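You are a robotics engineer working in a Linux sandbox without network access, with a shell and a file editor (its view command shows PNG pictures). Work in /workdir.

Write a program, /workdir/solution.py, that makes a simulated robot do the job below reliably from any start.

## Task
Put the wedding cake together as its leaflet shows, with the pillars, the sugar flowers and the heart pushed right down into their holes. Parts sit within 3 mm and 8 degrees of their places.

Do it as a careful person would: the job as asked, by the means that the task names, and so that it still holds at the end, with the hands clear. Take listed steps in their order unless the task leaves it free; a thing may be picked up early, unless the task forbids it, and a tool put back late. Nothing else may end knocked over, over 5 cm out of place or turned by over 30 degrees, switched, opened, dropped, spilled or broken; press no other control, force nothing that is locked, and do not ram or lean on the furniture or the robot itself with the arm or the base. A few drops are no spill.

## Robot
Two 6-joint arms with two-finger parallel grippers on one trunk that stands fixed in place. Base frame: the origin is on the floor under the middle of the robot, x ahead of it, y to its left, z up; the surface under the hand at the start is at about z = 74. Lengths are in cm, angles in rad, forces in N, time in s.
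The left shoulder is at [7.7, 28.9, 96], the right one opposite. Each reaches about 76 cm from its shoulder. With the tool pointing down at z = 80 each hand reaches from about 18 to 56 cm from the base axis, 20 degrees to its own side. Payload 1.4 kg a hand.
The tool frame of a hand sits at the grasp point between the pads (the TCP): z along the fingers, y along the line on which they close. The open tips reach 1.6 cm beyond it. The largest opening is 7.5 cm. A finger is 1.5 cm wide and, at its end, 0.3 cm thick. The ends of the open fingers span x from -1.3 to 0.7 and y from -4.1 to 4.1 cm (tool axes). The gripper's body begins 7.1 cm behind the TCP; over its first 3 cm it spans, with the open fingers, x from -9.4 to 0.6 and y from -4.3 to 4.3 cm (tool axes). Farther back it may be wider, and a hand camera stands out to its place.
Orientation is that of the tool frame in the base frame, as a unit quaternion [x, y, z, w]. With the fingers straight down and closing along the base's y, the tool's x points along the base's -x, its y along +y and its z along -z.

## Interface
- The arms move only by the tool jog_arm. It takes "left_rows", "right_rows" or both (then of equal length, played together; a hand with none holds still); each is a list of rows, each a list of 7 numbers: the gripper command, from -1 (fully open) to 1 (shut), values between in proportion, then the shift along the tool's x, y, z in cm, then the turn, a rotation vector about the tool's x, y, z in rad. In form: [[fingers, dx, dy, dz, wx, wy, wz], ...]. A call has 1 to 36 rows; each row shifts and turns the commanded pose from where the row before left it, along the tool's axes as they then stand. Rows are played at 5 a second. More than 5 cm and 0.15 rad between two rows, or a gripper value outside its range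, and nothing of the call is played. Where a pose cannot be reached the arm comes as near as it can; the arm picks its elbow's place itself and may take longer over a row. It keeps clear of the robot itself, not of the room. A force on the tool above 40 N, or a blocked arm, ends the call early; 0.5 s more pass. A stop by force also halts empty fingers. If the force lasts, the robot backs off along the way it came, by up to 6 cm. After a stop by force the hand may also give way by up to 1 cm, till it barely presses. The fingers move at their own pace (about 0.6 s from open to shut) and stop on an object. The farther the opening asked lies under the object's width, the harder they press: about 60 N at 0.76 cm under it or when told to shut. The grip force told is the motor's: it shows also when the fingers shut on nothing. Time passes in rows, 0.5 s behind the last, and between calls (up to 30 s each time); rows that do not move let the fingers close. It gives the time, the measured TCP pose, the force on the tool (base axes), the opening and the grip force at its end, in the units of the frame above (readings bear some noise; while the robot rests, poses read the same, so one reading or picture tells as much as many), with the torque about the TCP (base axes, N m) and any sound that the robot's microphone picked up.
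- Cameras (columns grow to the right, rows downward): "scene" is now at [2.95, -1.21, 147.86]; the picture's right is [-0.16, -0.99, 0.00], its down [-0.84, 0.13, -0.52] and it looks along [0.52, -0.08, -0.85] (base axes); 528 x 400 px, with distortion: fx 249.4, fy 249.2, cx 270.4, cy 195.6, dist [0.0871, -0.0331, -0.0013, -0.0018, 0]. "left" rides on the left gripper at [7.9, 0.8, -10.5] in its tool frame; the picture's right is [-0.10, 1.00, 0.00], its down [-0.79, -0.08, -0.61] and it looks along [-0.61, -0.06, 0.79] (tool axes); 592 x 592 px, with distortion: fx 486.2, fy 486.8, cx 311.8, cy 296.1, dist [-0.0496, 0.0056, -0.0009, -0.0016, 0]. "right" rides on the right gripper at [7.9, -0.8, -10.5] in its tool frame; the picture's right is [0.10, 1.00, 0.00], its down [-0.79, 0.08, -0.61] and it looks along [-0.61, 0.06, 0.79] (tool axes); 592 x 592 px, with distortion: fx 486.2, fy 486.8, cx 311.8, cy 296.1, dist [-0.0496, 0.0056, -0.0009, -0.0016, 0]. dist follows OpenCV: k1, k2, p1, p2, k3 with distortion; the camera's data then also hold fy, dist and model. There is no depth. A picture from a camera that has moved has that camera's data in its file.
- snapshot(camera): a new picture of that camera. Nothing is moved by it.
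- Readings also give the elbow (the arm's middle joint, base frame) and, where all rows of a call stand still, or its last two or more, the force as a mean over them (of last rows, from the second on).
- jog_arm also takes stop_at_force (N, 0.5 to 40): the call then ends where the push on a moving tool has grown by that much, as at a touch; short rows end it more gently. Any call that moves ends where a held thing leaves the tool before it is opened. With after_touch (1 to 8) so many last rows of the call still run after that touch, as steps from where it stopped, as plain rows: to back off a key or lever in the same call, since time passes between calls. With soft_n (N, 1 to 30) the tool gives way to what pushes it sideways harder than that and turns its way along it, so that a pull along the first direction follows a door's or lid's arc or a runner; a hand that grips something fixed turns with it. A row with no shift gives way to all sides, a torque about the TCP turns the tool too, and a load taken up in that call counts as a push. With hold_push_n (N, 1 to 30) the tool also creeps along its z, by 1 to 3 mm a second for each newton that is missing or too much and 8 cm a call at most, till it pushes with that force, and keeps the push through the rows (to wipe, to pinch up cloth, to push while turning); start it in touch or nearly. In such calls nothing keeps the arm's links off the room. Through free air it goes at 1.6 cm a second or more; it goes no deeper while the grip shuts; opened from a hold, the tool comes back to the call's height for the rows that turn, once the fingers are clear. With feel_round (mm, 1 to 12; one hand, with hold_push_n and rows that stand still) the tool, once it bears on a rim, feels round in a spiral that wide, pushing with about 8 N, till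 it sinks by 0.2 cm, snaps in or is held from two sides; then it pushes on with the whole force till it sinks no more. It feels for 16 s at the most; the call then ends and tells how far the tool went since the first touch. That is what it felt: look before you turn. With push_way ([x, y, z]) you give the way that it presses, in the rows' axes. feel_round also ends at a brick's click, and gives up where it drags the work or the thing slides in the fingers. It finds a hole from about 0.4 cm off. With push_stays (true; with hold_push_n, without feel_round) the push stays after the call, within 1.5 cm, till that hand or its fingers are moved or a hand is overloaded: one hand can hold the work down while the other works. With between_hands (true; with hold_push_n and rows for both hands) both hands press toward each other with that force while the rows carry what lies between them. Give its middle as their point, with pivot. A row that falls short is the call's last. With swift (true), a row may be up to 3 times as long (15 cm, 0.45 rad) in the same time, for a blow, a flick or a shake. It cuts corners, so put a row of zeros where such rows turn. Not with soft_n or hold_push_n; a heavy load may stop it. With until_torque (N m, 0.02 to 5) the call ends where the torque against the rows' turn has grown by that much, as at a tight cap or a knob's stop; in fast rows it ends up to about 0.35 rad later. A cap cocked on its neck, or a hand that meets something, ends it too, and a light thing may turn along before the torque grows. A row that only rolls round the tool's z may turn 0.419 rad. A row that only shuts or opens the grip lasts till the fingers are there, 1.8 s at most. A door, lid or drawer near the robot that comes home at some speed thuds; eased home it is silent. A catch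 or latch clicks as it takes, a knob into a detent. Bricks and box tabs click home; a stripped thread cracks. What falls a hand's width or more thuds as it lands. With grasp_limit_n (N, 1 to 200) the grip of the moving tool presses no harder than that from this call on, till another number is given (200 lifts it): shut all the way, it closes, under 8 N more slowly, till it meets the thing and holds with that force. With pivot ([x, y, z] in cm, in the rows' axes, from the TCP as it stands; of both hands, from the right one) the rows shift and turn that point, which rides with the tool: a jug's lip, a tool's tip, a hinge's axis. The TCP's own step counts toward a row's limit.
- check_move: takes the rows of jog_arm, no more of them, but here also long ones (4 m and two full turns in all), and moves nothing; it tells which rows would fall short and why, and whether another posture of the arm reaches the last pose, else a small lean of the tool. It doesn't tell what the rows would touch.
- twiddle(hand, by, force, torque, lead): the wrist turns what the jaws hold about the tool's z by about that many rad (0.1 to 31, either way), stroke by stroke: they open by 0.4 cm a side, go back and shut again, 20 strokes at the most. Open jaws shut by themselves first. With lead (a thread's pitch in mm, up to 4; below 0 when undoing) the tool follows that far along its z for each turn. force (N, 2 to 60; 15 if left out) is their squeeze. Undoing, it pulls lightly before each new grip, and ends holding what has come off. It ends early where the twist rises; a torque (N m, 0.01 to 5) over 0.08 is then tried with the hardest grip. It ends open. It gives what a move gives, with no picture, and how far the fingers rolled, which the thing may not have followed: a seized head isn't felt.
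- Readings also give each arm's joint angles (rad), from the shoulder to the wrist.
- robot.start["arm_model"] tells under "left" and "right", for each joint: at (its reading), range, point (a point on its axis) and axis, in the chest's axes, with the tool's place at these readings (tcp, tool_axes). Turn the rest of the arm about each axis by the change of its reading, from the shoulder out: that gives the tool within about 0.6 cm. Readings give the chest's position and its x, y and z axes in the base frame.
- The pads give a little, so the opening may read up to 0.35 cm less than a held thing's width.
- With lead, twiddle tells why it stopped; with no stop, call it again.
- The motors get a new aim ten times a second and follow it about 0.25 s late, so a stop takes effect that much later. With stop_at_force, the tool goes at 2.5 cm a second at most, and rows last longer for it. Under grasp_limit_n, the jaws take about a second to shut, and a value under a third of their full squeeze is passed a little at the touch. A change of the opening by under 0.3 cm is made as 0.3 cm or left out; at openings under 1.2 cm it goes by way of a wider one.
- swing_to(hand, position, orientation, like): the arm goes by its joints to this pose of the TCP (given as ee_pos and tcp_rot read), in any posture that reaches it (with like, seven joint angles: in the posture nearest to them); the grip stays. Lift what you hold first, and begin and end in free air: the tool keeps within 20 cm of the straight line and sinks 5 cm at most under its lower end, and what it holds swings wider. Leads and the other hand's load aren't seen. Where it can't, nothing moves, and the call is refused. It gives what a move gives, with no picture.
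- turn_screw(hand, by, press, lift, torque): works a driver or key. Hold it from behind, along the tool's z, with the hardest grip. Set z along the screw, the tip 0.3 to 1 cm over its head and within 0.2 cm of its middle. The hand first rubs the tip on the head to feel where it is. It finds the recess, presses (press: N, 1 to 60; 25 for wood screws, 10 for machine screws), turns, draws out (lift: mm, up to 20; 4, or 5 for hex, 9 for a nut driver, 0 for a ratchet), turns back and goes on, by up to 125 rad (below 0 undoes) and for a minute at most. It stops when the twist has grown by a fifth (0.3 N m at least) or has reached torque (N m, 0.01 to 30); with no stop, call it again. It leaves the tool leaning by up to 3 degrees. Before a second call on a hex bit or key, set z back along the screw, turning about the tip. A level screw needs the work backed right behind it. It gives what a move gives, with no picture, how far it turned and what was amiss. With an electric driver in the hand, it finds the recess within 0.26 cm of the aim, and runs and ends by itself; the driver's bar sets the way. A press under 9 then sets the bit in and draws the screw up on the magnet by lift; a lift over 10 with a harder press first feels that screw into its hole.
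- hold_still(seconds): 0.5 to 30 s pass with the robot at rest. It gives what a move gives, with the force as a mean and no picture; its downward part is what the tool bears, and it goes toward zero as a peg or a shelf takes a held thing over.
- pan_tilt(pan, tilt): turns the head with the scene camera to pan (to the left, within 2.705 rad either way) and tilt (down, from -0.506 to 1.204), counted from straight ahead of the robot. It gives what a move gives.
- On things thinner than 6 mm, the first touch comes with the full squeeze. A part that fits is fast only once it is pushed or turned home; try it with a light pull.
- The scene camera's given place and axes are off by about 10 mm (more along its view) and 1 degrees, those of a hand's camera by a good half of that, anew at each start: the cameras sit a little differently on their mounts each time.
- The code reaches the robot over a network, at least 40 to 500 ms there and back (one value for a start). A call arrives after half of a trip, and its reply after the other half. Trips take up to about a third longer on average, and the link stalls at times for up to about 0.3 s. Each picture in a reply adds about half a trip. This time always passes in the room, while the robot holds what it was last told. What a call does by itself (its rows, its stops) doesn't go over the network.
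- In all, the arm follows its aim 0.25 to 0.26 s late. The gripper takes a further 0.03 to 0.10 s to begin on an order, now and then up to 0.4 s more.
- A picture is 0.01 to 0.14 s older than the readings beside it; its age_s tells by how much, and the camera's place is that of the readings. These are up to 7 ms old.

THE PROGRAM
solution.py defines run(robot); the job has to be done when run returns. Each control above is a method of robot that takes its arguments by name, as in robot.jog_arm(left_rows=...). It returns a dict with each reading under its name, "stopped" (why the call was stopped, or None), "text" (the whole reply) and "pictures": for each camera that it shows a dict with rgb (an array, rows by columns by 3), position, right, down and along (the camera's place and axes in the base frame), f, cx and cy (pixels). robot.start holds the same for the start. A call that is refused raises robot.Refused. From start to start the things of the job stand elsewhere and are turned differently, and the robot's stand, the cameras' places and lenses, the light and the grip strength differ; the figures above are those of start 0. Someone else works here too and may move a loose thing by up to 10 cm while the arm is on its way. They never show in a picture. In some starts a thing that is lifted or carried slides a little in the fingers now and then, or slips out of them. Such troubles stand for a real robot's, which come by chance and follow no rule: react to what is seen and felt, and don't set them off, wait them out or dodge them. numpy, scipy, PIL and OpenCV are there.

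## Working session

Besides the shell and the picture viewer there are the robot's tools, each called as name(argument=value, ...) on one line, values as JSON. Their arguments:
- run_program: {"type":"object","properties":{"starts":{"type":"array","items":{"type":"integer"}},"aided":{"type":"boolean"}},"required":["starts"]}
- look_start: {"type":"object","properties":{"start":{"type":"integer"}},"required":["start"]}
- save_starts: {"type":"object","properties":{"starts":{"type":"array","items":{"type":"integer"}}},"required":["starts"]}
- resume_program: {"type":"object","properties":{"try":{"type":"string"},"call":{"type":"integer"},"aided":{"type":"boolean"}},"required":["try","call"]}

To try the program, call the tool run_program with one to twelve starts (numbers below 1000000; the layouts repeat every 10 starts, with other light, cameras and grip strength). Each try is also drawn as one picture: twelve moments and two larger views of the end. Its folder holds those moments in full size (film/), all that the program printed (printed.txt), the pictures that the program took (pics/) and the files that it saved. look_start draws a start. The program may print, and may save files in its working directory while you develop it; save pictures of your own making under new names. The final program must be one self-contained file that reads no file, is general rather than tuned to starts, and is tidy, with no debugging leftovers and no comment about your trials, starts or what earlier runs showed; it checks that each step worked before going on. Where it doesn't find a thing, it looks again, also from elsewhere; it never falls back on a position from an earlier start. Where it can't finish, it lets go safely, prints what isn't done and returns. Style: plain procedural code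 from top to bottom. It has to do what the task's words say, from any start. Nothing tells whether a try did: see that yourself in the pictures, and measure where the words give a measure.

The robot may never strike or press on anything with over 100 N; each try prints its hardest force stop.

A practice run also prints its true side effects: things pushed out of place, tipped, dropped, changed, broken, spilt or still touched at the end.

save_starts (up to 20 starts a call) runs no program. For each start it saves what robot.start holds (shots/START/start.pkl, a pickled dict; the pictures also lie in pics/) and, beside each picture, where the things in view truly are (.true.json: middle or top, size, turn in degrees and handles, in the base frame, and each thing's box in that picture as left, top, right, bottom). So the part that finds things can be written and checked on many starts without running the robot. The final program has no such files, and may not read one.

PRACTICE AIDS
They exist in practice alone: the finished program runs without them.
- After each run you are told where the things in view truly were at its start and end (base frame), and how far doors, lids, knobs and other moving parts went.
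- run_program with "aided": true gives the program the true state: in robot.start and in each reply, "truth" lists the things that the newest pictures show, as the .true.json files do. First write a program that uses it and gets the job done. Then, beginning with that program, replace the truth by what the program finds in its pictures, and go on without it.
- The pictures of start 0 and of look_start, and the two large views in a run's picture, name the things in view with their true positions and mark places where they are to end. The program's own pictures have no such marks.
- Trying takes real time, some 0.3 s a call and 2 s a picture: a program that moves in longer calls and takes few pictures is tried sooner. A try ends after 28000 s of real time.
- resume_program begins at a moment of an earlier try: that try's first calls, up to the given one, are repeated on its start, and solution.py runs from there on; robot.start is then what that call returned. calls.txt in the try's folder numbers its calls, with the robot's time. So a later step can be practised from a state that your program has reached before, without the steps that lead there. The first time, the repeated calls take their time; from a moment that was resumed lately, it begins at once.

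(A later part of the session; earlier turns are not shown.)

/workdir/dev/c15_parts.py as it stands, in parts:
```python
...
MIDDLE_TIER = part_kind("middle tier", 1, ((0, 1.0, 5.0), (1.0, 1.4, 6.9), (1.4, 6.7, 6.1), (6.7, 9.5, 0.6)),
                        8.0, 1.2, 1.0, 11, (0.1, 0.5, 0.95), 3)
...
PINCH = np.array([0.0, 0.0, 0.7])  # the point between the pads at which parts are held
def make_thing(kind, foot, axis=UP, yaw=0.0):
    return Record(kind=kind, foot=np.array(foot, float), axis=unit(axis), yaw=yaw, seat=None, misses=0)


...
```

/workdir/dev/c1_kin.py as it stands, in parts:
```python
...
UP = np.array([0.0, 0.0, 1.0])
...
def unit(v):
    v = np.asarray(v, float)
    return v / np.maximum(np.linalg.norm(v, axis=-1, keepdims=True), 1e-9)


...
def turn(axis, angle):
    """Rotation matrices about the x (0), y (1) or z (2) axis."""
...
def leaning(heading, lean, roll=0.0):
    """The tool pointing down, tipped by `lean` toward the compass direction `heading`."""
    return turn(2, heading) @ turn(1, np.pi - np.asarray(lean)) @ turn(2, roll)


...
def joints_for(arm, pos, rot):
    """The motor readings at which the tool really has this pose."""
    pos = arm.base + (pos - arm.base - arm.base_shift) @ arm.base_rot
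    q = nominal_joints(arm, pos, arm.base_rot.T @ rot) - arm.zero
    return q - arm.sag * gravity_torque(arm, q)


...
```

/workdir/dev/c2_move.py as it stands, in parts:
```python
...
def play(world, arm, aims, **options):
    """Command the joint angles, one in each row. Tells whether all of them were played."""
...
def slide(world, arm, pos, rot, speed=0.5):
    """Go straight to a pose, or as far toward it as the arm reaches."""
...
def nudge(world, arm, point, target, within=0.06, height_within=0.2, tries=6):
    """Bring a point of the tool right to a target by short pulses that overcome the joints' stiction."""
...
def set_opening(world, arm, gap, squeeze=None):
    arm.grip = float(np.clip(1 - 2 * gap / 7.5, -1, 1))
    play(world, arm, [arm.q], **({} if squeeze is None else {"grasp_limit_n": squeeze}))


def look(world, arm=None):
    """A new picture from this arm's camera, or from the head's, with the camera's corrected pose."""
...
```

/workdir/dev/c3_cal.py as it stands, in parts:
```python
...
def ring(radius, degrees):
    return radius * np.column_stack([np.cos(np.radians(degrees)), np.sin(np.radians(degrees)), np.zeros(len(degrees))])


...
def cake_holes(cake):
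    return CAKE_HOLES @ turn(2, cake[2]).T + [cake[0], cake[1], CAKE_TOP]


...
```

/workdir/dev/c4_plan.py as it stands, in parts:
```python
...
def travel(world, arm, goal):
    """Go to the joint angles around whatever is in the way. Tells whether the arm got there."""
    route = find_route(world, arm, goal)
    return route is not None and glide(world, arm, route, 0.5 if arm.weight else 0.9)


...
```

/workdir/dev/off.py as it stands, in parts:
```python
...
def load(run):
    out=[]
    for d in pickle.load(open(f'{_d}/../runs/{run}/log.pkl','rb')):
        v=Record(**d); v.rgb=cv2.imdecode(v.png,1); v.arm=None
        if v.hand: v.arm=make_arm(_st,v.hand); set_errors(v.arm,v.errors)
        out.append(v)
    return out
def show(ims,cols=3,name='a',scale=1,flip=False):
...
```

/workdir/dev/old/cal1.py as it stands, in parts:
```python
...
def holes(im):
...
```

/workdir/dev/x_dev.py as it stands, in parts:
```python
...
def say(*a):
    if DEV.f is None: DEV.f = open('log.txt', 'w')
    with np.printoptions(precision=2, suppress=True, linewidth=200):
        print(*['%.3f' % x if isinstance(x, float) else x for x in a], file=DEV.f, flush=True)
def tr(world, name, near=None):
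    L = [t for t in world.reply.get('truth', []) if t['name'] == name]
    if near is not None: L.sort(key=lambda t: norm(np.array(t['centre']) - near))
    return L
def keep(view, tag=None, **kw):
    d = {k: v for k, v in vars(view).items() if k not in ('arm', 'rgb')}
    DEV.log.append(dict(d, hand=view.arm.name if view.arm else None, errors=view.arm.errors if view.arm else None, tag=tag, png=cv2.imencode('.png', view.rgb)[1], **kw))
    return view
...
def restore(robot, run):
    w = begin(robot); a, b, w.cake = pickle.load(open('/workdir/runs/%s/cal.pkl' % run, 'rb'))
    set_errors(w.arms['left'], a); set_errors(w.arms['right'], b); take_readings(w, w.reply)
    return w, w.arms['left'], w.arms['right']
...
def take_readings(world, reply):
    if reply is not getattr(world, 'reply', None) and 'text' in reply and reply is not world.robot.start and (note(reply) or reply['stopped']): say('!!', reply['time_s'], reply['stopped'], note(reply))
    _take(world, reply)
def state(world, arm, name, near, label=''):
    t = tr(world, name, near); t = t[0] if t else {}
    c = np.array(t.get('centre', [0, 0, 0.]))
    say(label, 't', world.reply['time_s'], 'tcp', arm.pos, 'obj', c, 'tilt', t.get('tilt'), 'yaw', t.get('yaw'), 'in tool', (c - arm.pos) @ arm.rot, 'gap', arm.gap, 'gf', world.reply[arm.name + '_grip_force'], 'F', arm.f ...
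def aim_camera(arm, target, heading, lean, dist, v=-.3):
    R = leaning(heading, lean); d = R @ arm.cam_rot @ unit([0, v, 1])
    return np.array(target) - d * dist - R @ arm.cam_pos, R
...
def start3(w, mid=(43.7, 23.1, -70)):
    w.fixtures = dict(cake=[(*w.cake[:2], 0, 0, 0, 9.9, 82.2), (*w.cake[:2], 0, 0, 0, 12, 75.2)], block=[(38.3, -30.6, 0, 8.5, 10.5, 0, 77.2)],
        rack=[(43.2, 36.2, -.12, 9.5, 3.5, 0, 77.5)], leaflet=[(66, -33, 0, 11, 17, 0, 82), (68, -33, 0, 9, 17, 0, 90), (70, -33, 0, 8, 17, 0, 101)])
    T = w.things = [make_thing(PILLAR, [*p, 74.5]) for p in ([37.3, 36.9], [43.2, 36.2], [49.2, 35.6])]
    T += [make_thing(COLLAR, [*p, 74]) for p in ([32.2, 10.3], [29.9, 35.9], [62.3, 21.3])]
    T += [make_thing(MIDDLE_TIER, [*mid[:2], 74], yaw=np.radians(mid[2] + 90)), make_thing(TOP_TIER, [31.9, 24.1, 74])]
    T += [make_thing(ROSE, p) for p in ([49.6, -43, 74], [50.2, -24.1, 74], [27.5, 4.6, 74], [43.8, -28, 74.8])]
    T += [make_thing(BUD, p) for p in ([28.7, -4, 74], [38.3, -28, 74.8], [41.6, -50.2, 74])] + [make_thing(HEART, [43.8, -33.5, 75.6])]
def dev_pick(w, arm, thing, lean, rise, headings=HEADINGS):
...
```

```bash
cd /workdir; cat dev/x_dev.py dev/z_end.py dev/off.py dev/e11.py dev/e12.py; ls dev/old; ls runs
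```

```text
import pickle, time
DEV = Record(log=[], f=None)
def say(*a):
    if DEV.f is None: DEV.f = open('log.txt', 'w')
    with np.printoptions(precision=2, suppress=True, linewidth=200):
        print(*['%.3f' % x if isinstance(x, float) else x for x in a], file=DEV.f, flush=True)
def tr(world, name, near=None):
    L = [t for t in world.reply.get('truth', []) if t['name'] == name]
    if near is not None: L.sort(key=lambda t: norm(np.array(t['centre']) - near))
    return L
def keep(view, tag=None, **kw):
    d = {k: v for k, v in vars(view).items() if k not in ('arm', 'rgb')}
    DEV.log.append(dict(d, hand=view.arm.name if view.arm else None, errors=view.arm.errors if view.arm else None, tag=tag, png=cv2.imencode('.png', view.rgb)[1], **kw))
    return view
def dump(): pickle.dump(DEV.log, open('log.pkl', 'wb'))
def begin(robot):
    world = Record(robot=robot, arms={h: make_arm(robot.start, h) for h in HANDS}, things=[], fixtures={}, random=np.random.default_rng(0))
    take_readings(world, robot.start)
    for arm in world.arms.values(): take_over(world, arm)
    return world
def restore(robot, run):
    w = begin(robot); a, b, w.cake = pickle.load(open('/workdir/runs/%s/cal.pkl' % run, 'rb'))
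    set_errors(w.arms['left'], a); set_errors(w.arms['right'], b); take_readings(w, w.reply)
    return w, w.arms['left'], w.arms['right']
def note(reply):
    t = reply['text'].split('\n')
    return [x for x in t if not x.startswith(('left_', 'right_', 'chest', 'head pan', 'time_s', 'left joints', 'right joints')) and x.strip()]
_take = take_readings
def take_readings(world, reply):
    if reply is not getattr(world, 'reply', None) and 'text' in reply and reply is not world.robot.start and (note(reply) or reply['stopped']): say('!!', reply['time_s'], reply['stopped'], note(reply))
    _take(world, reply)
def state(world, arm, name, near, label=''):
    t = tr(world, name, near); t = t[0] if t else {}
    c = np.array(t.get('centre', [0, 0, 0.]))
    say(label, 't', world.reply['time_s'], 'tcp', arm.pos, 'obj', c, 'tilt', t.get('tilt'), 'yaw', t.get('yaw'), 'in tool', (c - arm.pos) @ arm.rot, 'gap', arm.gap, 'gf', world.reply[arm.name + '_grip_force'], 'F', arm.force)
def aim_camera(arm, target, heading, lean, dist, v=-.3):
    R = leaning(heading, lean); d = R @ arm.cam_rot @ unit([0, v, 1])
    return np.array(target) - d * dist - R @ arm.cam_pos, R
def truth_all(world):
    for t in world.reply.get('truth', []): say('    ', t)
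def start3(w, mid=(43.7, 23.1, -70)):
    w.fixtures = dict(cake=[(*w.cake[:2], 0, 0, 0, 9.9, 82.2), (*w.cake[:2], 0, 0, 0, 12, 75.2)], block=[(38.3, -30.6, 0, 8.5, 10.5, 0, 77.2)],
        rack=[(43.2, 36.2, -.12, 9.5, 3.5, 0, 77.5)], leaflet=[(66, -33, 0, 11, 17, 0, 82), (68, -33, 0, 9, 17, 0, 90), (70, -33, 0, 8, 17, 0, 101)])
    T = w.things = [make_thing(PILLAR, [*p, 74.5]) for p in ([37.3, 36.9], [43.2, 36.2], [49.2, 35.6])]
    T += [make_thing(COLLAR, [*p, 74]) for p in ([32.2, 10.3], [29.9, 35.9], [62.3, 21.3])]
    T += [make_thing(MIDDLE_TIER, [*mid[:2], 74], yaw=np.radians(mid[2] + 90)), make_thing(TOP_TIER, [31.9, 24.1, 74])]
    T += [make_thing(ROSE, p) for p in ([49.6, -43, 74], [50.2, -24.1, 74], [27.5, 4.6, 74], [43.8, -28, 74.8])]
    T += [make_thing(BUD, p) for p in ([28.7, -4, 74], [38.3, -28, 74.8], [41.6, -50.2, 74])] + [make_thing(HEART, [43.8, -33.5, 75.6])]
def dev_pick(w, arm, thing, lean, rise, headings=HEADINGS):
    rots, score = grasp_postures(w, arm, thing, lean + 0 * headings, headings, rise); rot = rots[score.argmax()]; kind = thing.kind
    H = thing.foot + kind.grip * thing.axis; p = H - rot @ PINCH; say('pick', kind.name, 'score', score.max(), 'heading', headings[score.argmax()])
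    arm.grip = 1 - open_gap(kind) / 3.75
    assert travel(w, arm, joints_for(arm, p - 5 * rot[:, 2], rot)); say('  arrive', arm.pos - p + 5 * rot[:, 2])
    slide(w, arm, p, rot); say('  arrive', arm.pos - p); say('  nudged', nudge(w, arm, PINCH, H, .1))
    set_opening(w, arm, 0, kind.squeeze)
    w.things = [t for t in w.things if t is not thing]
    arm.load = Record(kind=kind, foot=(thing.foot - arm.pos) @ arm.rot * [1, 0, 1], axis=unit(thing.axis @ arm.rot * [1, 0, 1]))
    if kind is MIDDLE_TIER: take_readings(w, w.robot.hold_still(seconds=1)); arm.weight = 4.0
    slide(w, arm, p + rise * UP, rot, .3); say('  lifted', arm.pos - p, arm.gap)
    return rot
_run = run
def run(robot):
    try: _run(robot)
    finally: dump()
import sys,pickle,os
_d=os.path.dirname(os.path.abspath(__file__))
import glob as _g
for _f in [_d+'/c1_kin.py',_d+'/c15_parts.py']+sorted(_g.glob(_d+'/c[2-9]*_*.py'))+[_d+'/x_dev.py']: exec(compile(open(_f).read(),_f,'exec'))
np.set_printoptions(precision=2,suppress=True,linewidth=200)
_st=pickle.load(open(_d+'/../shots/0/start.pkl','rb'))
def load(run):
    out=[]
    for d in pickle.load(open(f'{_d}/../runs/{run}/log.pkl','rb')):
        v=Record(**d); v.rgb=cv2.imdecode(v.png,1); v.arm=None
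        if v.hand: v.arm=make_arm(_st,v.hand); set_errors(v.arm,v.errors)
        out.append(v)
    return out
def show(ims,cols=3,name='a',scale=1,flip=False):
    ims=[np.ascontiguousarray(i[::-1,::-1]) if flip else i for i in ims]
    H=max(i.shape[0] for i in ims); W=max(i.shape[1] for i in ims)
    ims=[np.pad(i,((0,H-i.shape[0]),(0,W-i.shape[1]),(0,0))) for i in ims]
    while len(ims)%cols: ims.append(ims[0]*0)
    m=np.vstack([np.hstack(ims[i:i+cols]) for i in range(0,len(ims),cols)])
    if scale!=1: m=cv2.resize(m,None,fx=scale,fy=scale,interpolation=cv2.INTER_AREA if scale<1 else cv2.INTER_CUBIC)
    cv2.imwrite(f'{_d}/../v/{name}.png',m[:,:,::-1])
def run(robot):
    w, L, R = restore(robot, '006_start3'); start3(w); holes = cake_holes(w.cake); name = 'cake pillar'
    slide(w, L, L.pos + [0, 0, 6], L.rot)
    for thing, hole in zip(w.things[:3], holes[[8, 6, 7]]):
        dev_pick(w, L, thing, .6, 5); state(w, L, name, L.pos, 'lifted'); keep(look(w, L), 'lifted')
        rots, score = seat_postures(w, L, L.load, hole); rot = rots[score.argmax()]; tip = L.load.foot; say('seat', score.max(), HEADINGS[score.argmax()])
        t = time.process_time(); assert travel(w, L, joints_for(L, hole - rot @ tip + 3 * UP, rot)); say('cpu', time.process_time() - t)
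        slide(w, L, hole - rot @ tip + .7 * UP, rot)
        c = np.array(tr(w, name, L.pos)[0]['centre']); tip2 = (c - 6.25 * L.rot @ L.load.axis - L.pos) @ L.rot; say('tip', tip, tip2); tip = tip2
        say(nudge(w, L, tip, hole + [0, 0, .6], .06, .3)); keep(look(w, L), 'over')
        for dz in (.5, 1.5, 2.5, 3.5, 4.5, 5.5):
            slide(w, L, hole - rot @ tip - [0, 0, dz], rot, .3); state(w, L, name, L.pos, 'down %g' % dz); say('     tip', L.pos + L.rot @ tip - hole)
            if (L.pos + L.rot @ tip - hole)[2] + dz > 1.2: break
        thing.foot = np.array([*hole[:2], (L.pos + L.rot @ tip)[2]]); w.things.append(thing); L.load = None
        set_opening(w, L, 3); slide(w, L, L.pos - 5 * L.rot[:, 2], rot); state(w, L, name, hole, 'released'); keep(look(w, L), 'end')
    truth_all(w)
def run(robot):
    w, L, R = restore(robot, '006_start3'); start3(w); holes = cake_holes(w.cake); name = 'middle cake tier'
    for thing, hole in zip(w.things[:3], holes[[8, 6, 7]]): thing.foot = np.array([*hole[:2], 75.2])
    thing = w.things[6]; C = np.array([45.5, -5, 87.7])
    say(travel(w, R, joints_for(R, *aim_camera(R, C, 1.0, .8, 33, -.2))))
    rot0 = dev_pick(w, L, thing, .5, 3, np.array([-.3])); state(w, L, name, L.pos, 'lifted'); keep(look(w, L), 'lifted'); say(tr(w, name))
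    rot = turn(2, np.radians(-90 - tr(w, name)[0]['yaw'])) @ rot0; tip = L.load.foot
    assert travel(w, L, joints_for(L, C - rot @ tip + 2.5 * UP, rot)); slide(w, L, C - rot @ tip + .7 * UP, rot, .3)
    for k in range(2):
        t = tr(w, name)[0]; tip = (np.array(t['centre']) - 4.75 * UP - L.pos) @ L.rot; rot = turn(2, np.radians(-90 - t['yaw'])) @ L.rot
        slide(w, L, C - rot @ tip + .5 * UP, rot, .3); say(nudge(w, L, tip, C + [0, 0, .4], .06, .2)); state(w, L, name, L.pos, 'over')
    keep(look(w, L), 'over'); keep(look(w, R), 'over')
    for dz in (.3, .8, 1.3, 1.8):
        slide(w, L, C - rot @ tip - [0, 0, dz], rot, .3); state(w, L, name, L.pos, 'down %g' % dz); keep(look(w, R), 'down')
    L.weight = 0; L.load = None; set_opening(w, L, 3); state(w, L, name, C, 'released'); keep(look(w, R), 'rel')
    slide(w, L, L.pos - 5 * L.rot[:, 2], rot); state(w, L, name, C, 'released'); keep(look(w, L), 'end'); keep(look(w, R), 'end')
c2_old.py
cal1.py
cal2.py
cal3.py
cal4.py
cal5.py
calV.pkl
e1.py
e10.py
e2.py
e3.py
e4.py
e5.py
e6.py
e7.py
e8.py
e9.py
kin.py
t.py
x_dev_old.py
002_start1
003_start3
004_start3
005_start1
005_start3
005_start6
006_start3
007_start3
008_start3
009_start3
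010_start3
011_start3
012_start3
013_start3
014_start3
015_start3
016_start3
017_start3
018_start3
019_start3
```

```bash
cd /workdir; ls shots/0 shots/0/pics; ls start0 start0/pics; dev/o <<'E'
ims=[cv2.imread(f'shots/{i}/pics/000_scene.png')[:,:,::-1] for i in range(10)]
show(ims,4,scale=0.95)
E
```

```text
shots/0:
pics
start.pkl

shots/0/pics:
000_left.json
000_left.png
000_left.true.json
000_right.json
000_right.png
000_right.true.json
000_scene.json
000_scene.png
000_scene.true.json
start0:
pics

start0/pics:
000_left.json
000_left.png
000_right.json
000_right.png
000_scene.json
000_scene.png
```

View /workdir/v/a.png

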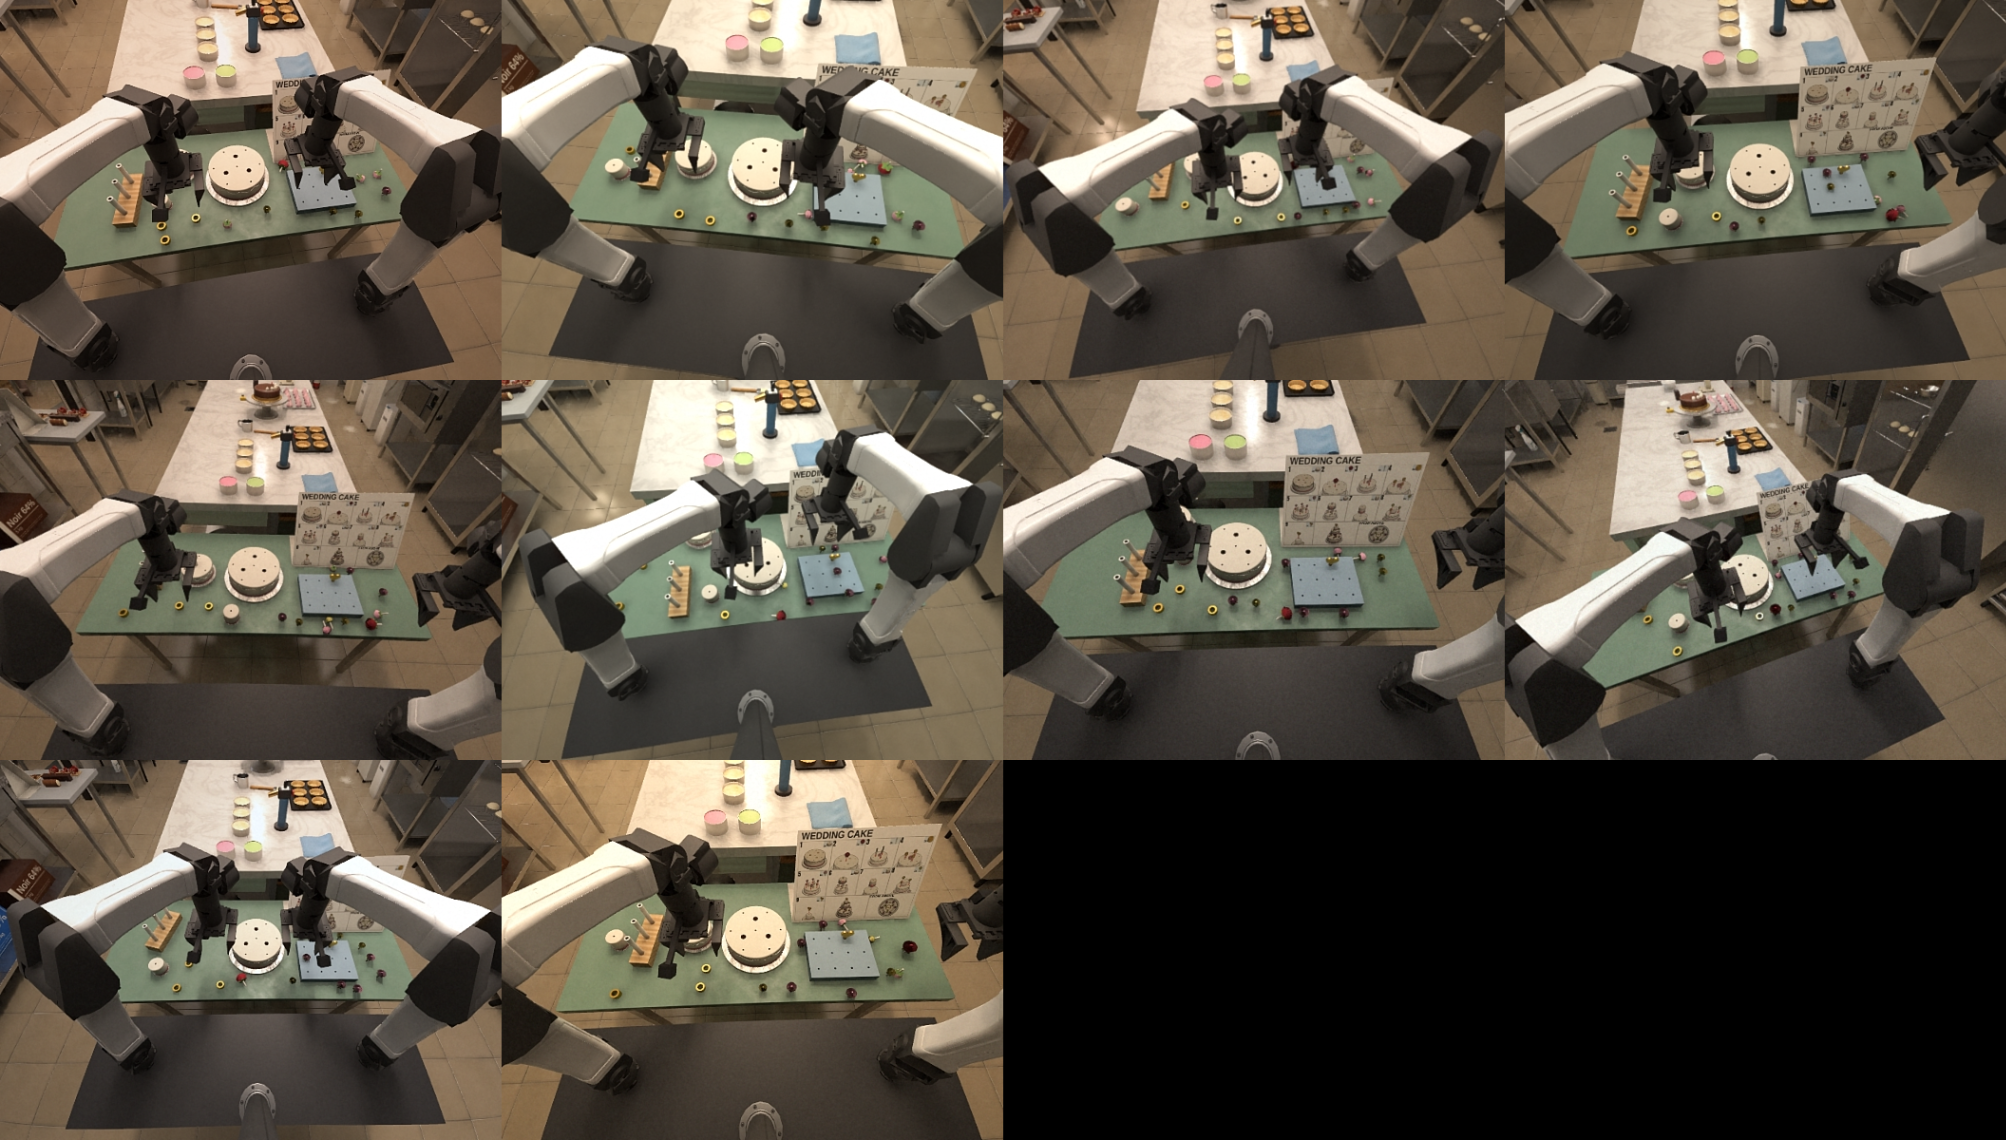

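```bash
cd /workdir; cat runs/019_start3/log.txt | cut -c1-260; dev/o <<'E'
V=load('019_start3')
ims=[v.rgb[::-1,::-1][330:470,190:380] for v in V if v.hand=='right']
show(ims,4,scale=2.6)
E
```

```text
True
pick middle tier score 1.689 heading -0.300
  arrive [-0.26  0.08 -0.25]
  arrive [-0.4   0.12 -0.02]
  nudged [-0.07 -0.05 -0.15]
  lifted [-0.34  0.11  2.37] 0.970
lifted t 201.200 tcp [43.03 23.31 84.99] obj [43.  23.3 81.1] tilt 2 yaw -69.000 in tool [ 1.84 -0.01  3.42] gap 0.970 gf 7.400 F [ 0.2 -0.2 -5. ]
[{'name': 'middle cake tier', 'centre': [43.0, 23.3, 81.1], 'size': [13.8, 13.8, 9.5], 'yaw': -69.0, 'tilt': 2, 'foot_top_z': [76.1, 86.1]}]
[ 0.04 -0.01  0.07]
over t 215.200 tcp [45.71 -5.19 96.51] obj [45.5 -4.9 92.9] tilt 2 yaw -90.000 in tool [1.94 0.07 3.06] gap 0.970 gf 8.400 F [ 3.3 -2.4 -2.9]
[-0.03  0.02 -0.06]
over t 220.500 tcp [45.76 -5.27 96.52] obj [45.3 -5.  92.9] tilt 2 yaw -90.000 in tool [ 2.11 -0.08  2.99] gap 0.970 gf 7.800 F [ 2.3 -1.3 -3.3]
down 0.3 t 222.700 tcp [45.71 -5.38 96.06] obj [45.6 -5.1 92.4] tilt 0 yaw -88.000 in tool [1.9  0.14 3.14] gap 0.970 gf 7.300 F [ 3.9 -3.1 -0.3]
down 0.8 t 224.500 tcp [45.89 -5.46 96.04] obj [45.7 -5.3 92.4] tilt 0 yaw -87.000 in tool [ 1.93 -0.    3.1 ] gap 0.970 gf 7.200 F [ 0.1  0.2 -1.1]
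down 1.3 t 226.400 tcp [46.01 -5.6  95.98] obj [45.8 -5.4 92.4] tilt 0 yaw -87.000 in tool [1.97 0.02 3.  ] gap 0.970 gf 7.800 F [ 1.7 -1.3  0.5]
down 1.8 t 228.400 tcp [46.24 -5.83 95.92] obj [46.  -5.6 92.4] tilt 1 yaw -86.000 in tool [2.02 0.03 2.9 ] gap 0.970 gf 8.100 F [ 1.5 -0.7  1.8]
released t 229.500 tcp [46.13 -5.77 95.98] obj [45.9 -6.  92.1] tilt 7 yaw -85.000 in tool [ 1.92 -0.32  3.38] gap 2.980 gf 0.100 F [-4.1  4.2 -2.7]
released t 231.800 tcp [ 44.44  -4.37 100.31] obj [45.9 -5.9 92.1] tilt 7 yaw -85.000 in tool [ 1.87 -0.22  8.27] gap 2.980 gf 0.200 F [ 0.5 -0.5 -0.8]
```

View /workdir/v/a.png

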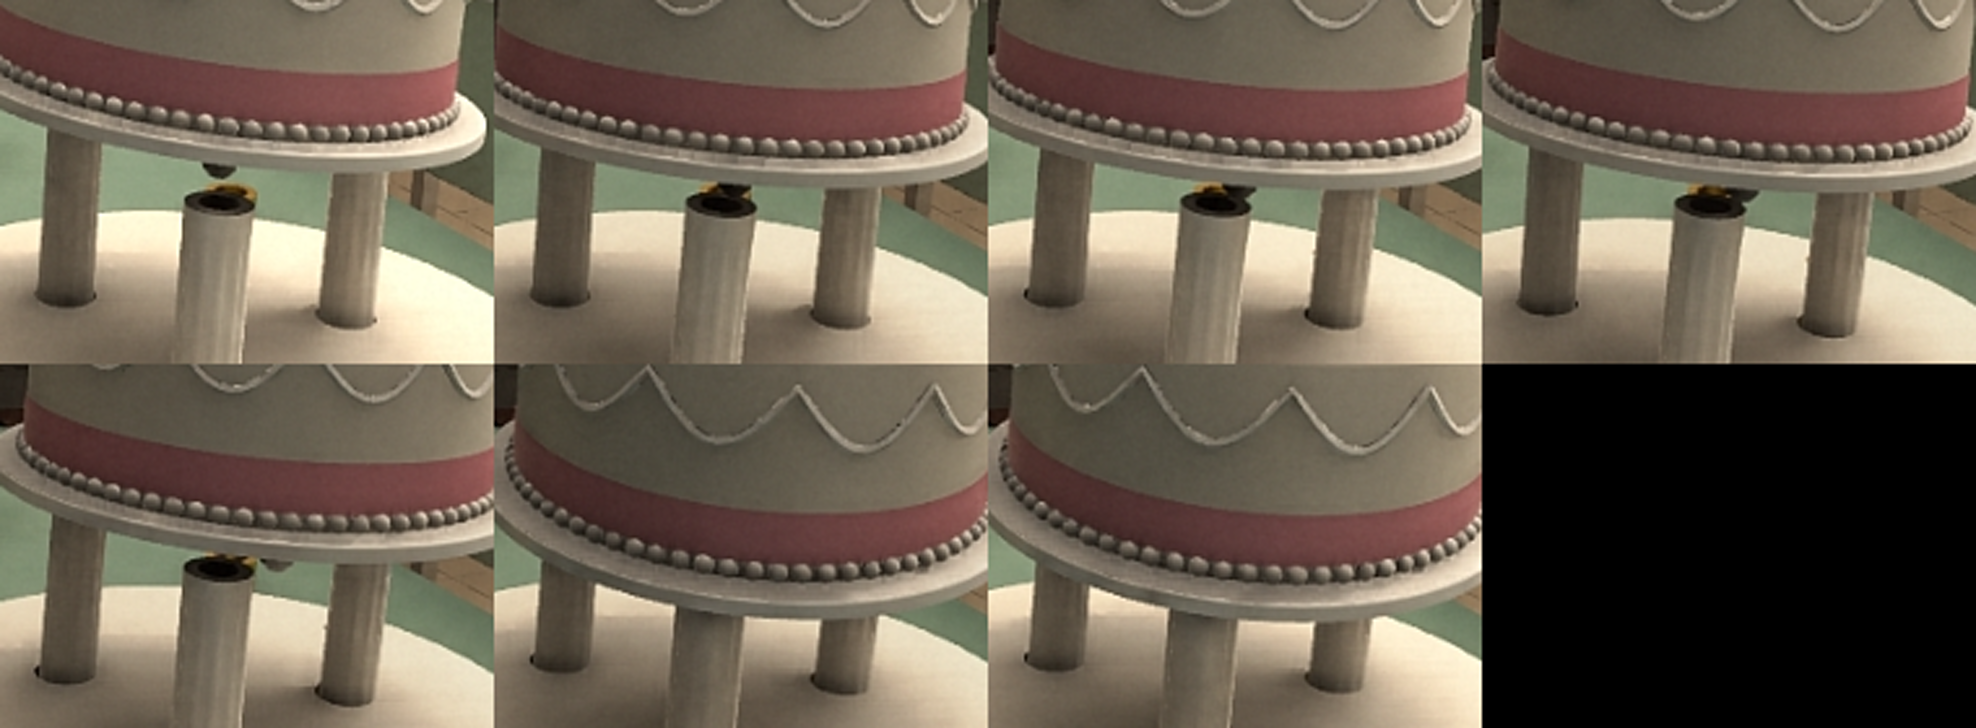

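```bash
cd /workdir; cat > dev/e13.py <<'E'
def run(robot):
    w, L, R = restore(robot, '006_start3'); start3(w); holes = cake_holes(w.cake); name = 'middle cake tier'
    for thing, hole in zip(w.things[:3], holes[[8, 6, 7]]): thing.foot = np.array([*hole[:2], 75.2])
    thing = w.things[6]; C = np.array([*w.cake[:2], 87.7]); say(C, w.cake, tr(w, 'cake pillar'))
    say(travel(w, R, joints_for(R, *aim_camera(R, C, 1.0, .8, 33, -.2))))
    rot0 = dev_pick(w, L, thing, .5, 3, np.array([-.7])); state(w, L, name, L.pos, 'lifted'); keep(look(w, L), 'lifted'); say(tr(w, name))
    rot = turn(2, np.radians(-90 - tr(w, name)[0]['yaw'])) @ rot0; tip = L.load.foot
    assert travel(w, L, joints_for(L, C - rot @ tip + 2.5 * UP, rot)); slide(w, L, C - rot @ tip + .7 * UP, rot, .3)
    for k in range(2):
        t = tr(w, name)[0]; tip = (np.array(t['centre']) - 4.75 * UP - L.pos) @ L.rot; rot = turn(2, np.radians(-90 - t['yaw'])) @ L.rot
        slide(w, L, C - rot @ tip + .5 * UP, rot, .3); say(nudge(w, L, tip, C + [0, 0, .3], .06, .1)); state(w, L, name, L.pos, 'over')
    keep(look(w, L), 'over'); keep(look(w, R), 'over')
    for lim in (7, 4, 2):
        play(w, L, [L.q] * 3, grasp_limit_n=lim); state(w, L, name, C, 'limit %g' % lim); keep(look(w, R), 'lim')
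    L.weight = 0; L.load = None; set_opening(w, L, 3); state(w, L, name, C, 'released'); keep(look(w, R), 'rel')
    slide(w, L, L.pos - 5 * L.rot[:, 2], rot); state(w, L, name, C, 'released'); keep(look(w, L), 'end'); keep(look(w, R), 'end')
E
./mk dev/e13.py
```

```text
(no output)
```

resume_program(try="runs/017_start3", call=133, aided=true)

```text
start 3: the program ran to its end; ended at 229 s after 34 calls; force stops 0; side effects: none; picture: runs/020_start3/film.png
truly, at the start (base frame, cm): bottom cake tier middle [45.5, -5.0, 78.1], turned -90.0 degrees; middle cake tier middle [50.0, 17.9, 78.7], turned -71.0 degrees; top cake tier middle [31.9, 24.1, 76.6], turned -147.0 degrees; cake pillar middle [37.3, 36.9, 80.7], turned -97.0 degrees; pillar collar middle [62.3, 21.3, 74.8], turned -114.0 degrees; cake pillar middle [43.2, 36.2, 80.7], turned -97.0 degrees; pillar collar middle [32.2, 10.3, 74.8], turned 9.0 degrees; cake pillar middle [49.2, 35.6, 80.7], turned -97.0 degrees; pillar collar middle [29.9, 35.9, 74.8], turned 8.0 degrees; sugar rose middle [49.6, -43.0, 76.2], turned 149.0 degrees; sugar rose middle [50.2, -24.1, 76.2], turned -104.0 degrees; sugar rose middle [28.6, -50.0, 75.0], turned -96.0 degrees; sugar rose middle [27.5, 4.6, 76.2], turned -7.0 degrees; sugar rose middle [32.9, -42.2, 76.1], turned 58.0 degrees; sugar rose middle [43.8, -28.0, 77.0], turned -90.0 degrees; sugar rosebud middle [28.7, -4.0, 76.1], turned -23.0 degrees
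truly, at the end (base frame, cm): bottom cake tier middle [45.5, -5.0, 78.1], turned -90.0 degrees; middle cake tier middle [45.3, -5.0, 92.4], turned -84.0 degrees; top cake tier middle [31.9, 24.1, 76.6], turned -147.0 degrees; cake pillar middle [43.2, -9.0, 81.4], turned -156.0 degrees; pillar collar middle [62.3, 21.3, 74.8], turned -114.0 degrees; cake pillar middle [50.1, -5.0, 81.4], turned -145.0 degrees; pillar collar middle [32.2, 10.3, 74.8], turned 9.0 degrees; cake pillar middle [43.2, -1.0, 81.4], turned -146.0 degrees; pillar collar middle [29.9, 35.9, 74.8], turned 8.0 degrees; sugar rose middle [49.6, -43.0, 76.2], turned 149.0 degrees; sugar rose middle [50.2, -24.1, 76.2], turned -104.0 degrees; sugar rose middle [28.6, -50.0, 75.0], turned -96.0 degrees; sugar rose middle [27.5, 4.6, 76.2], turned -7.0 degrees; sugar rose middle [32.9, -42.2, 76.1], turned 58.0 degrees; sugar rosebud middle [28.7, -4.0, 76.1], turned -23.0 degrees; sugar rosebud middle [41.6, -50.2, 76.0], turned -54.0 degrees
```

```bash
cd /workdir; cat runs/020_start3/log.txt | cut -c1-220; dev/o <<'E'
V=load('020_start3')
ims=[v.rgb[::-1,::-1][300:470,190:380] for v in V if v.hand=='right']
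show(ims,6,scale=1.7)
E
```

```text
[45.44 -4.84 87.7 ] [45.44 -4.84  0.01] [{'name': 'cake pillar', 'centre': [43.2, -9.0, 81.4], 'size': [1.6, 1.6, 12.5], 'yaw': -156.0, 'tilt': 0, 'foot_top_z': [75.2, 87.7]}, {'name': 'cake pillar', 'centre': [50.1, -5.
True
pick middle tier score 1.628 heading -0.700
  arrive [-0.51  0.14 -0.52]
  arrive [-0.31  0.14 -0.03]
  nudged [-0.05 -0.07 -0.07]
  lifted [-0.47  0.11  2.26] 0.970
lifted t 201.400 tcp [42.98 23.43 84.87] obj [43.  23.3 81. ] tilt 2 yaw -68.000 in tool [ 1.71 -0.04  3.48] gap 0.970 gf 8.400 F [ 0.9  0.1 -5.6]
[{'name': 'middle cake tier', 'centre': [43.0, 23.3, 81.0], 'size': [13.8, 13.8, 9.5], 'yaw': -68.0, 'tilt': 2, 'foot_top_z': [76.0, 86.0]}]
[ 0.04 -0.    0.07]
over t 215.200 tcp [45.61 -5.06 96.32] obj [45.4 -4.8 92.5] tilt 2 yaw -90.000 in tool [ 1.98 -0.01  3.28] gap 0.970 gf 7.500 F [ 3.7 -3.5 -1.8]
[ 0.01 -0.02  0.09]
over t 220.400 tcp [45.65 -5.06 96.48] obj [45.4 -4.9 92.7] tilt 1 yaw -90.000 in tool [ 1.91 -0.08  3.27] gap 0.970 gf 7.200 F [-3.4  2.1 -6.7]
limit 7 t 222.100 tcp [45.63 -5.06 96.48] obj [45.4 -4.9 92.7] tilt 1 yaw -90.000 in tool [ 1.91 -0.07  3.28] gap 0.970 gf 7.900 F [ 2.6 -1.2 -3.7]
limit 4 t 223.500 tcp [45.62 -5.06 96.47] obj [45.4 -4.9 92.7] tilt 2 yaw -90.000 in tool [ 1.9  -0.06  3.27] gap 0.970 gf 8.000 F [ 1.3  0.  -3.4]
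limit 2 t 224.900 tcp [45.57 -5.   96.33] obj [45.4 -4.9 92.5] tilt 1 yaw -85.000 in tool [ 1.84 -0.03  3.36] gap 0.970 gf 6.000 F [ 4.7 -2.7 -1.3]
released t 226.400 tcp [45.48 -4.98 96.15] obj [45.3 -5.  92.4] tilt 0 yaw -84.000 in tool [ 1.68 -0.09  3.35] gap 2.980 gf 0.100 F [ 0.9 -0.7  0. ]
released t 228.500 tcp [44.43 -2.96 99.91] obj [45.3 -5.  92.4] tilt 0 yaw -84.000 in tool [1.22 0.02 7.73] gap 2.980 gf 0.100 F [ 4.5 -3.8  1. ]
```

View /workdir/v/a.png

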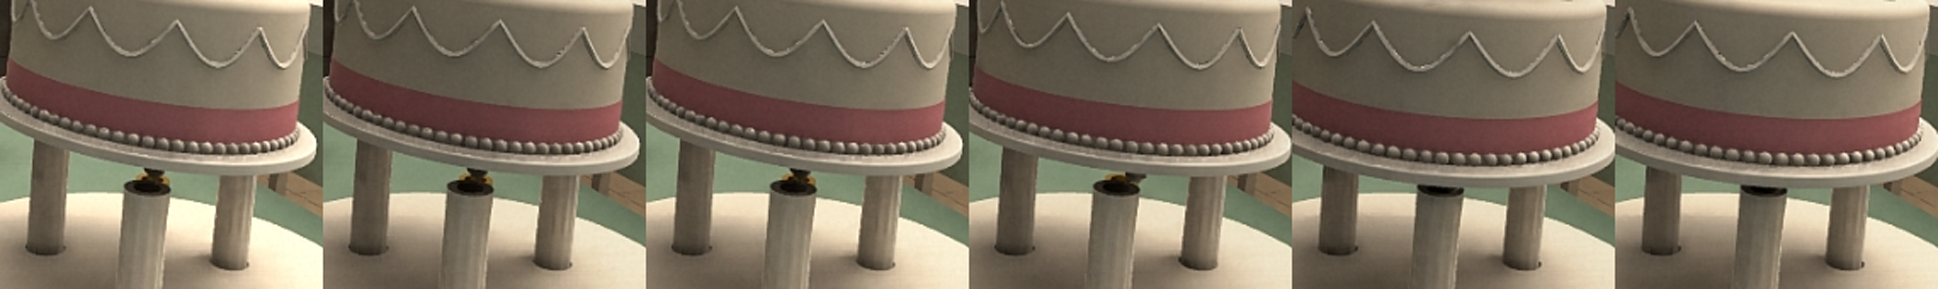

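```bash
cd /workdir; tail -22 runs/020_start3/calls.txt | cut -c1-150; cat > dev/e14.py <<'E'
def run(robot):
    w, L, R = restore(robot, '006_start3'); name = 'middle cake tier'; C = np.array([*w.cake[:2], 87.7]); L.grip = 1; L.weight = 4.0
    state(w, L, name, C, 'start'); rot = L.rot
    L.weight = 0; L.load = None; L.grip = .2; take_readings(w, robot.jog_arm(left_rows=[[.2, 0, 0, 0, 0, 0, 0]])); state(w, L, name, C, 'released'); keep(look(w, R), 'rel')
    slide(w, L, L.pos - 5 * L.rot[:, 2], rot); state(w, L, name, C, 'released'); keep(look(w, L), 'end'); keep(look(w, R), 'end')
E
./mk dev/e14.py
```

```text
146 210.4 s jog_arm
147 211.6 s jog_arm
148 212.8 s jog_arm
149 214.0 s jog_arm
150 215.2 s jog_arm
151 216.8 s jog_arm
152 218.0 s jog_arm
153 219.2 s jog_arm
154 220.4 s jog_arm
155 220.5 s snapshot
156 220.7 s snapshot
157 222.1 s jog_arm
158 222.2 s snapshot
159 223.5 s jog_arm
160 223.6 s snapshot
161 224.9 s jog_arm
162 225.0 s snapshot
163 226.4 s jog_arm
164 226.4 s snapshot
165 228.5 s jog_arm
166 228.7 s snapshot
167 228.8 s snapshot
```

resume_program(try="runs/020_start3", call=156, aided=true)

```text
start 3: the program ran to its end; ended at 226 s after 7 calls; force stops 0; side effects: none; picture: runs/021_start3/film.png
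truly, at the start (base frame, cm): bottom cake tier middle [45.5, -5.0, 78.1], turned -90.0 degrees; middle cake tier middle [50.0, 17.9, 78.7], turned -71.0 degrees; top cake tier middle [31.9, 24.1, 76.6], turned -147.0 degrees; cake pillar middle [37.3, 36.9, 80.7], turned -97.0 degrees; pillar collar middle [62.3, 21.3, 74.8], turned -114.0 degrees; cake pillar middle [43.2, 36.2, 80.7], turned -97.0 degrees; pillar collar middle [32.2, 10.3, 74.8], turned 9.0 degrees; cake pillar middle [49.2, 35.6, 80.7], turned -97.0 degrees; pillar collar middle [29.9, 35.9, 74.8], turned 8.0 degrees; sugar rose middle [49.6, -43.0, 76.2], turned 149.0 degrees; sugar rose middle [50.2, -24.1, 76.2], turned -104.0 degrees; sugar rose middle [28.6, -50.0, 75.0], turned -96.0 degrees; sugar rose middle [27.5, 4.6, 76.2], turned -7.0 degrees; sugar rose middle [32.9, -42.2, 76.1], turned 58.0 degrees; sugar rose middle [43.8, -28.0, 77.0], turned -90.0 degrees; sugar rosebud middle [28.7, -4.0, 76.1], turned -23.0 degrees
truly, at the end (base frame, cm): bottom cake tier middle [45.5, -5.0, 78.1], turned -90.0 degrees; middle cake tier middle [45.0, -4.6, 92.2], turned -89.0 degrees; top cake tier middle [31.9, 24.1, 76.6], turned -147.0 degrees; cake pillar middle [43.1, -9.0, 81.4], turned -156.0 degrees; pillar collar middle [62.3, 21.3, 74.8], turned -114.0 degrees; cake pillar middle [50.2, -5.0, 81.5], turned -145.0 degrees; pillar collar middle [32.2, 10.3, 74.8], turned 9.0 degrees; cake pillar middle [43.1, -1.0, 81.4], turned -146.0 degrees; pillar collar middle [29.9, 35.9, 74.8], turned 8.0 degrees; sugar rose middle [49.6, -43.0, 76.2], turned 149.0 degrees; sugar rose middle [50.2, -24.1, 76.2], turned -104.0 degrees; sugar rose middle [28.6, -50.0, 75.0], turned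 -96.0 degrees; sugar rose middle [27.5, 4.6, 76.2], turned -7.0 degrees; sugar rose middle [32.9, -42.2, 76.1], turned 58.0 degrees; sugar rosebud middle [28.7, -4.0, 76.1], turned -23.0 degrees; sugar rosebud middle [41.6, -50.2, 76.0], turned -54.0 degrees
```

```bash
cd /workdir; cat runs/021_start3/log.txt | cut -c1-220
```

```text
start t 222.400 tcp [45.44 -4.81 96.26] obj [45.2 -4.6 92.6] tilt 2 yaw -90.000 in tool [ 1.85 -0.03  3.18] gap 0.970 gf 8.000 F [-0.5  0.7 -2.5]
released t 223.400 tcp [45.48 -4.83 96.12] obj [45.1 -4.6 92.2] tilt 6 yaw -89.000 in tool [ 2.04 -0.14  3.37] gap 2.980 gf 0.000 F [ 3.5 -2.7  1. ]
released t 225.600 tcp [44.6  -3.04 99.99] obj [45.  -4.6 92.2] tilt 6 yaw -89.000 in tool [ 1.88 -0.15  7.73] gap 2.980 gf 0.100 F [-0.7  0.4 -0.6]
```

```bash
cd /workdir; cat > dev/e15.py <<'E'
def run(robot):
    w, L, R = restore(robot, '006_start3'); start3(w); holes = cake_holes(w.cake); name = 'middle cake tier'
    for thing, hole in zip(w.things[:3], holes[[8, 6, 7]]): thing.foot = np.array([*hole[:2], 75.2])
    thing = w.things[6]; C0 = np.array([45.5, -5, 87.7]); ax = ring(1, [240])[0]; pe = ring(1, [330])[0]
    say(travel(w, R, joints_for(R, *aim_camera(R, C0, 1.0, .8, 33, -.2))))
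    for n, (a, b, yaw) in enumerate([(.23, 0, 0), (.23, .2, 0), (.23, 0, 2.5), (.45, 0, 0), (0.05, 0, 0)]):
        t = tr(w, name)[0]; c = np.array(t['centre']); thing = make_thing(MIDDLE_TIER, c - 4.75 * UP); C = C0 + a * ax + b * pe
        w.things = [x for x in w.things if x.kind is not MIDDLE_TIER]
        rot0 = leaning(np.radians(t['yaw'] + 90 - 30), .5); H = thing.foot + 8 * UP; p = H - rot0 @ PINCH; L.grip = .2
        if n == 0: assert travel(w, L, joints_for(L, p - 5 * rot0[:, 2], rot0))
        slide(w, L, p, rot0); nudge(w, L, PINCH, H, .1); set_opening(w, L, 0, 11); L.load = Record(kind=MIDDLE_TIER, foot=(thing.foot - L.pos) @ L.rot * [1, 0, 1], axis=unit(UP @ L.rot * [1, 0, 1]))
        take_readings(w, w.robot.hold_still(seconds=1)); L.weight = 4.0; slide(w, L, p + 3 * UP, rot0, .3); state(w, L, name, L.pos, '--- lifted %s' % ((a, b, yaw),))
        rot = turn(2, np.radians(-90 + yaw - tr(w, name)[0]['yaw'])) @ rot0; tip = L.load.foot
        if n == 0: assert travel(w, L, joints_for(L, C - rot @ tip + 2.5 * UP, rot))
        slide(w, L, C - rot @ tip + .9 * UP, rot, .3)
        for k in range(2):
            t = tr(w, name)[0]; tip = (np.array(t['centre']) - 4.75 * UP - L.pos) @ L.rot; rot = turn(2, np.radians(-90 + yaw - t['yaw'])) @ L.rot
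            if abs(-90 + yaw - t['yaw']) > .7: slide(w, L, C - rot @ tip + .6 * UP, rot, .3)
            nudge(w, L, tip, C + [0, 0, .45], .06, .2); state(w, L, name, L.pos, 'over')
        keep(look(w, L), 'over'); keep(look(w, R), 'over')
        slide(w, L, C - L.rot @ tip - [0, 0, .1], L.rot, .3); state(w, L, name, L.pos, 'down'); keep(look(w, R), 'down')
        L.weight = 0; L.load = None; set_opening(w, L, 3); state(w, L, name, C, 'released'); keep(look(w, R), 'rel')
        slide(w, L, L.pos - 4 * L.rot[:, 2], rot); state(w, L, name, C, 'released')
E
./mk dev/e15.py
```

```text
(no output)
```

resume_program(try="runs/017_start3", call=133, aided=true)

```text
start 3: the program ran to its end; ended at 364 s after 140 calls; force stops 0; side effects: none; picture: runs/022_start3/film.png
truly, at the start (base frame, cm): bottom cake tier middle [45.5, -5.0, 78.1], turned -90.0 degrees; middle cake tier middle [50.0, 17.9, 78.7], turned -71.0 degrees; top cake tier middle [31.9, 24.1, 76.6], turned -147.0 degrees; cake pillar middle [37.3, 36.9, 80.7], turned -97.0 degrees; pillar collar middle [62.3, 21.3, 74.8], turned -114.0 degrees; cake pillar middle [43.2, 36.2, 80.7], turned -97.0 degrees; pillar collar middle [32.2, 10.3, 74.8], turned 9.0 degrees; cake pillar middle [49.2, 35.6, 80.7], turned -97.0 degrees; pillar collar middle [29.9, 35.9, 74.8], turned 8.0 degrees; sugar rose middle [49.6, -43.0, 76.2], turned 149.0 degrees; sugar rose middle [50.2, -24.1, 76.2], turned -104.0 degrees; sugar rose middle [28.6, -50.0, 75.0], turned -96.0 degrees; sugar rose middle [27.5, 4.6, 76.2], turned -7.0 degrees; sugar rose middle [32.9, -42.2, 76.1], turned 58.0 degrees; sugar rose middle [43.8, -28.0, 77.0], turned -90.0 degrees; sugar rosebud middle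 [28.7, -4.0, 76.1], turned -23.0 degrees
truly, at the end (base frame, cm): bottom cake tier middle [45.5, -5.0, 78.1], turned -90.0 degrees; middle cake tier middle [45.7, -4.4, 91.6], turned -91.0 degrees; top cake tier middle [31.9, 24.1, 76.6], turned -147.0 degrees; cake pillar middle [43.1, -9.2, 81.5], turned -168.0 degrees; pillar collar middle [62.3, 21.3, 74.8], turned -114.0 degrees; cake pillar middle [50.1, -4.9, 81.5], turned -146.0 degrees; pillar collar middle [32.2, 10.3, 74.8], turned 9.0 degrees; cake pillar middle [43.2, -0.9, 81.5], turned -147.0 degrees; pillar collar middle [29.9, 35.9, 74.8], turned 8.0 degrees; sugar rose middle [49.6, -43.0, 76.2], turned 149.0 degrees; sugar rose middle [50.2, -24.1, 76.2], turned -104.0 degrees; sugar rose middle [28.6, -50.0, 75.0], turned -96.0 degrees; sugar rose middle [27.5, 4.6, 76.2], turned -7.0 degrees; sugar rose middle [32.9, -42.2, 76.1], turned 58.0 degrees; sugar rose middle [43.8, -28.0, 77.0], turned -90.0 degrees; sugar rosebud middle [28.7, -4.0, 76.1], turned -23.0 degrees
```

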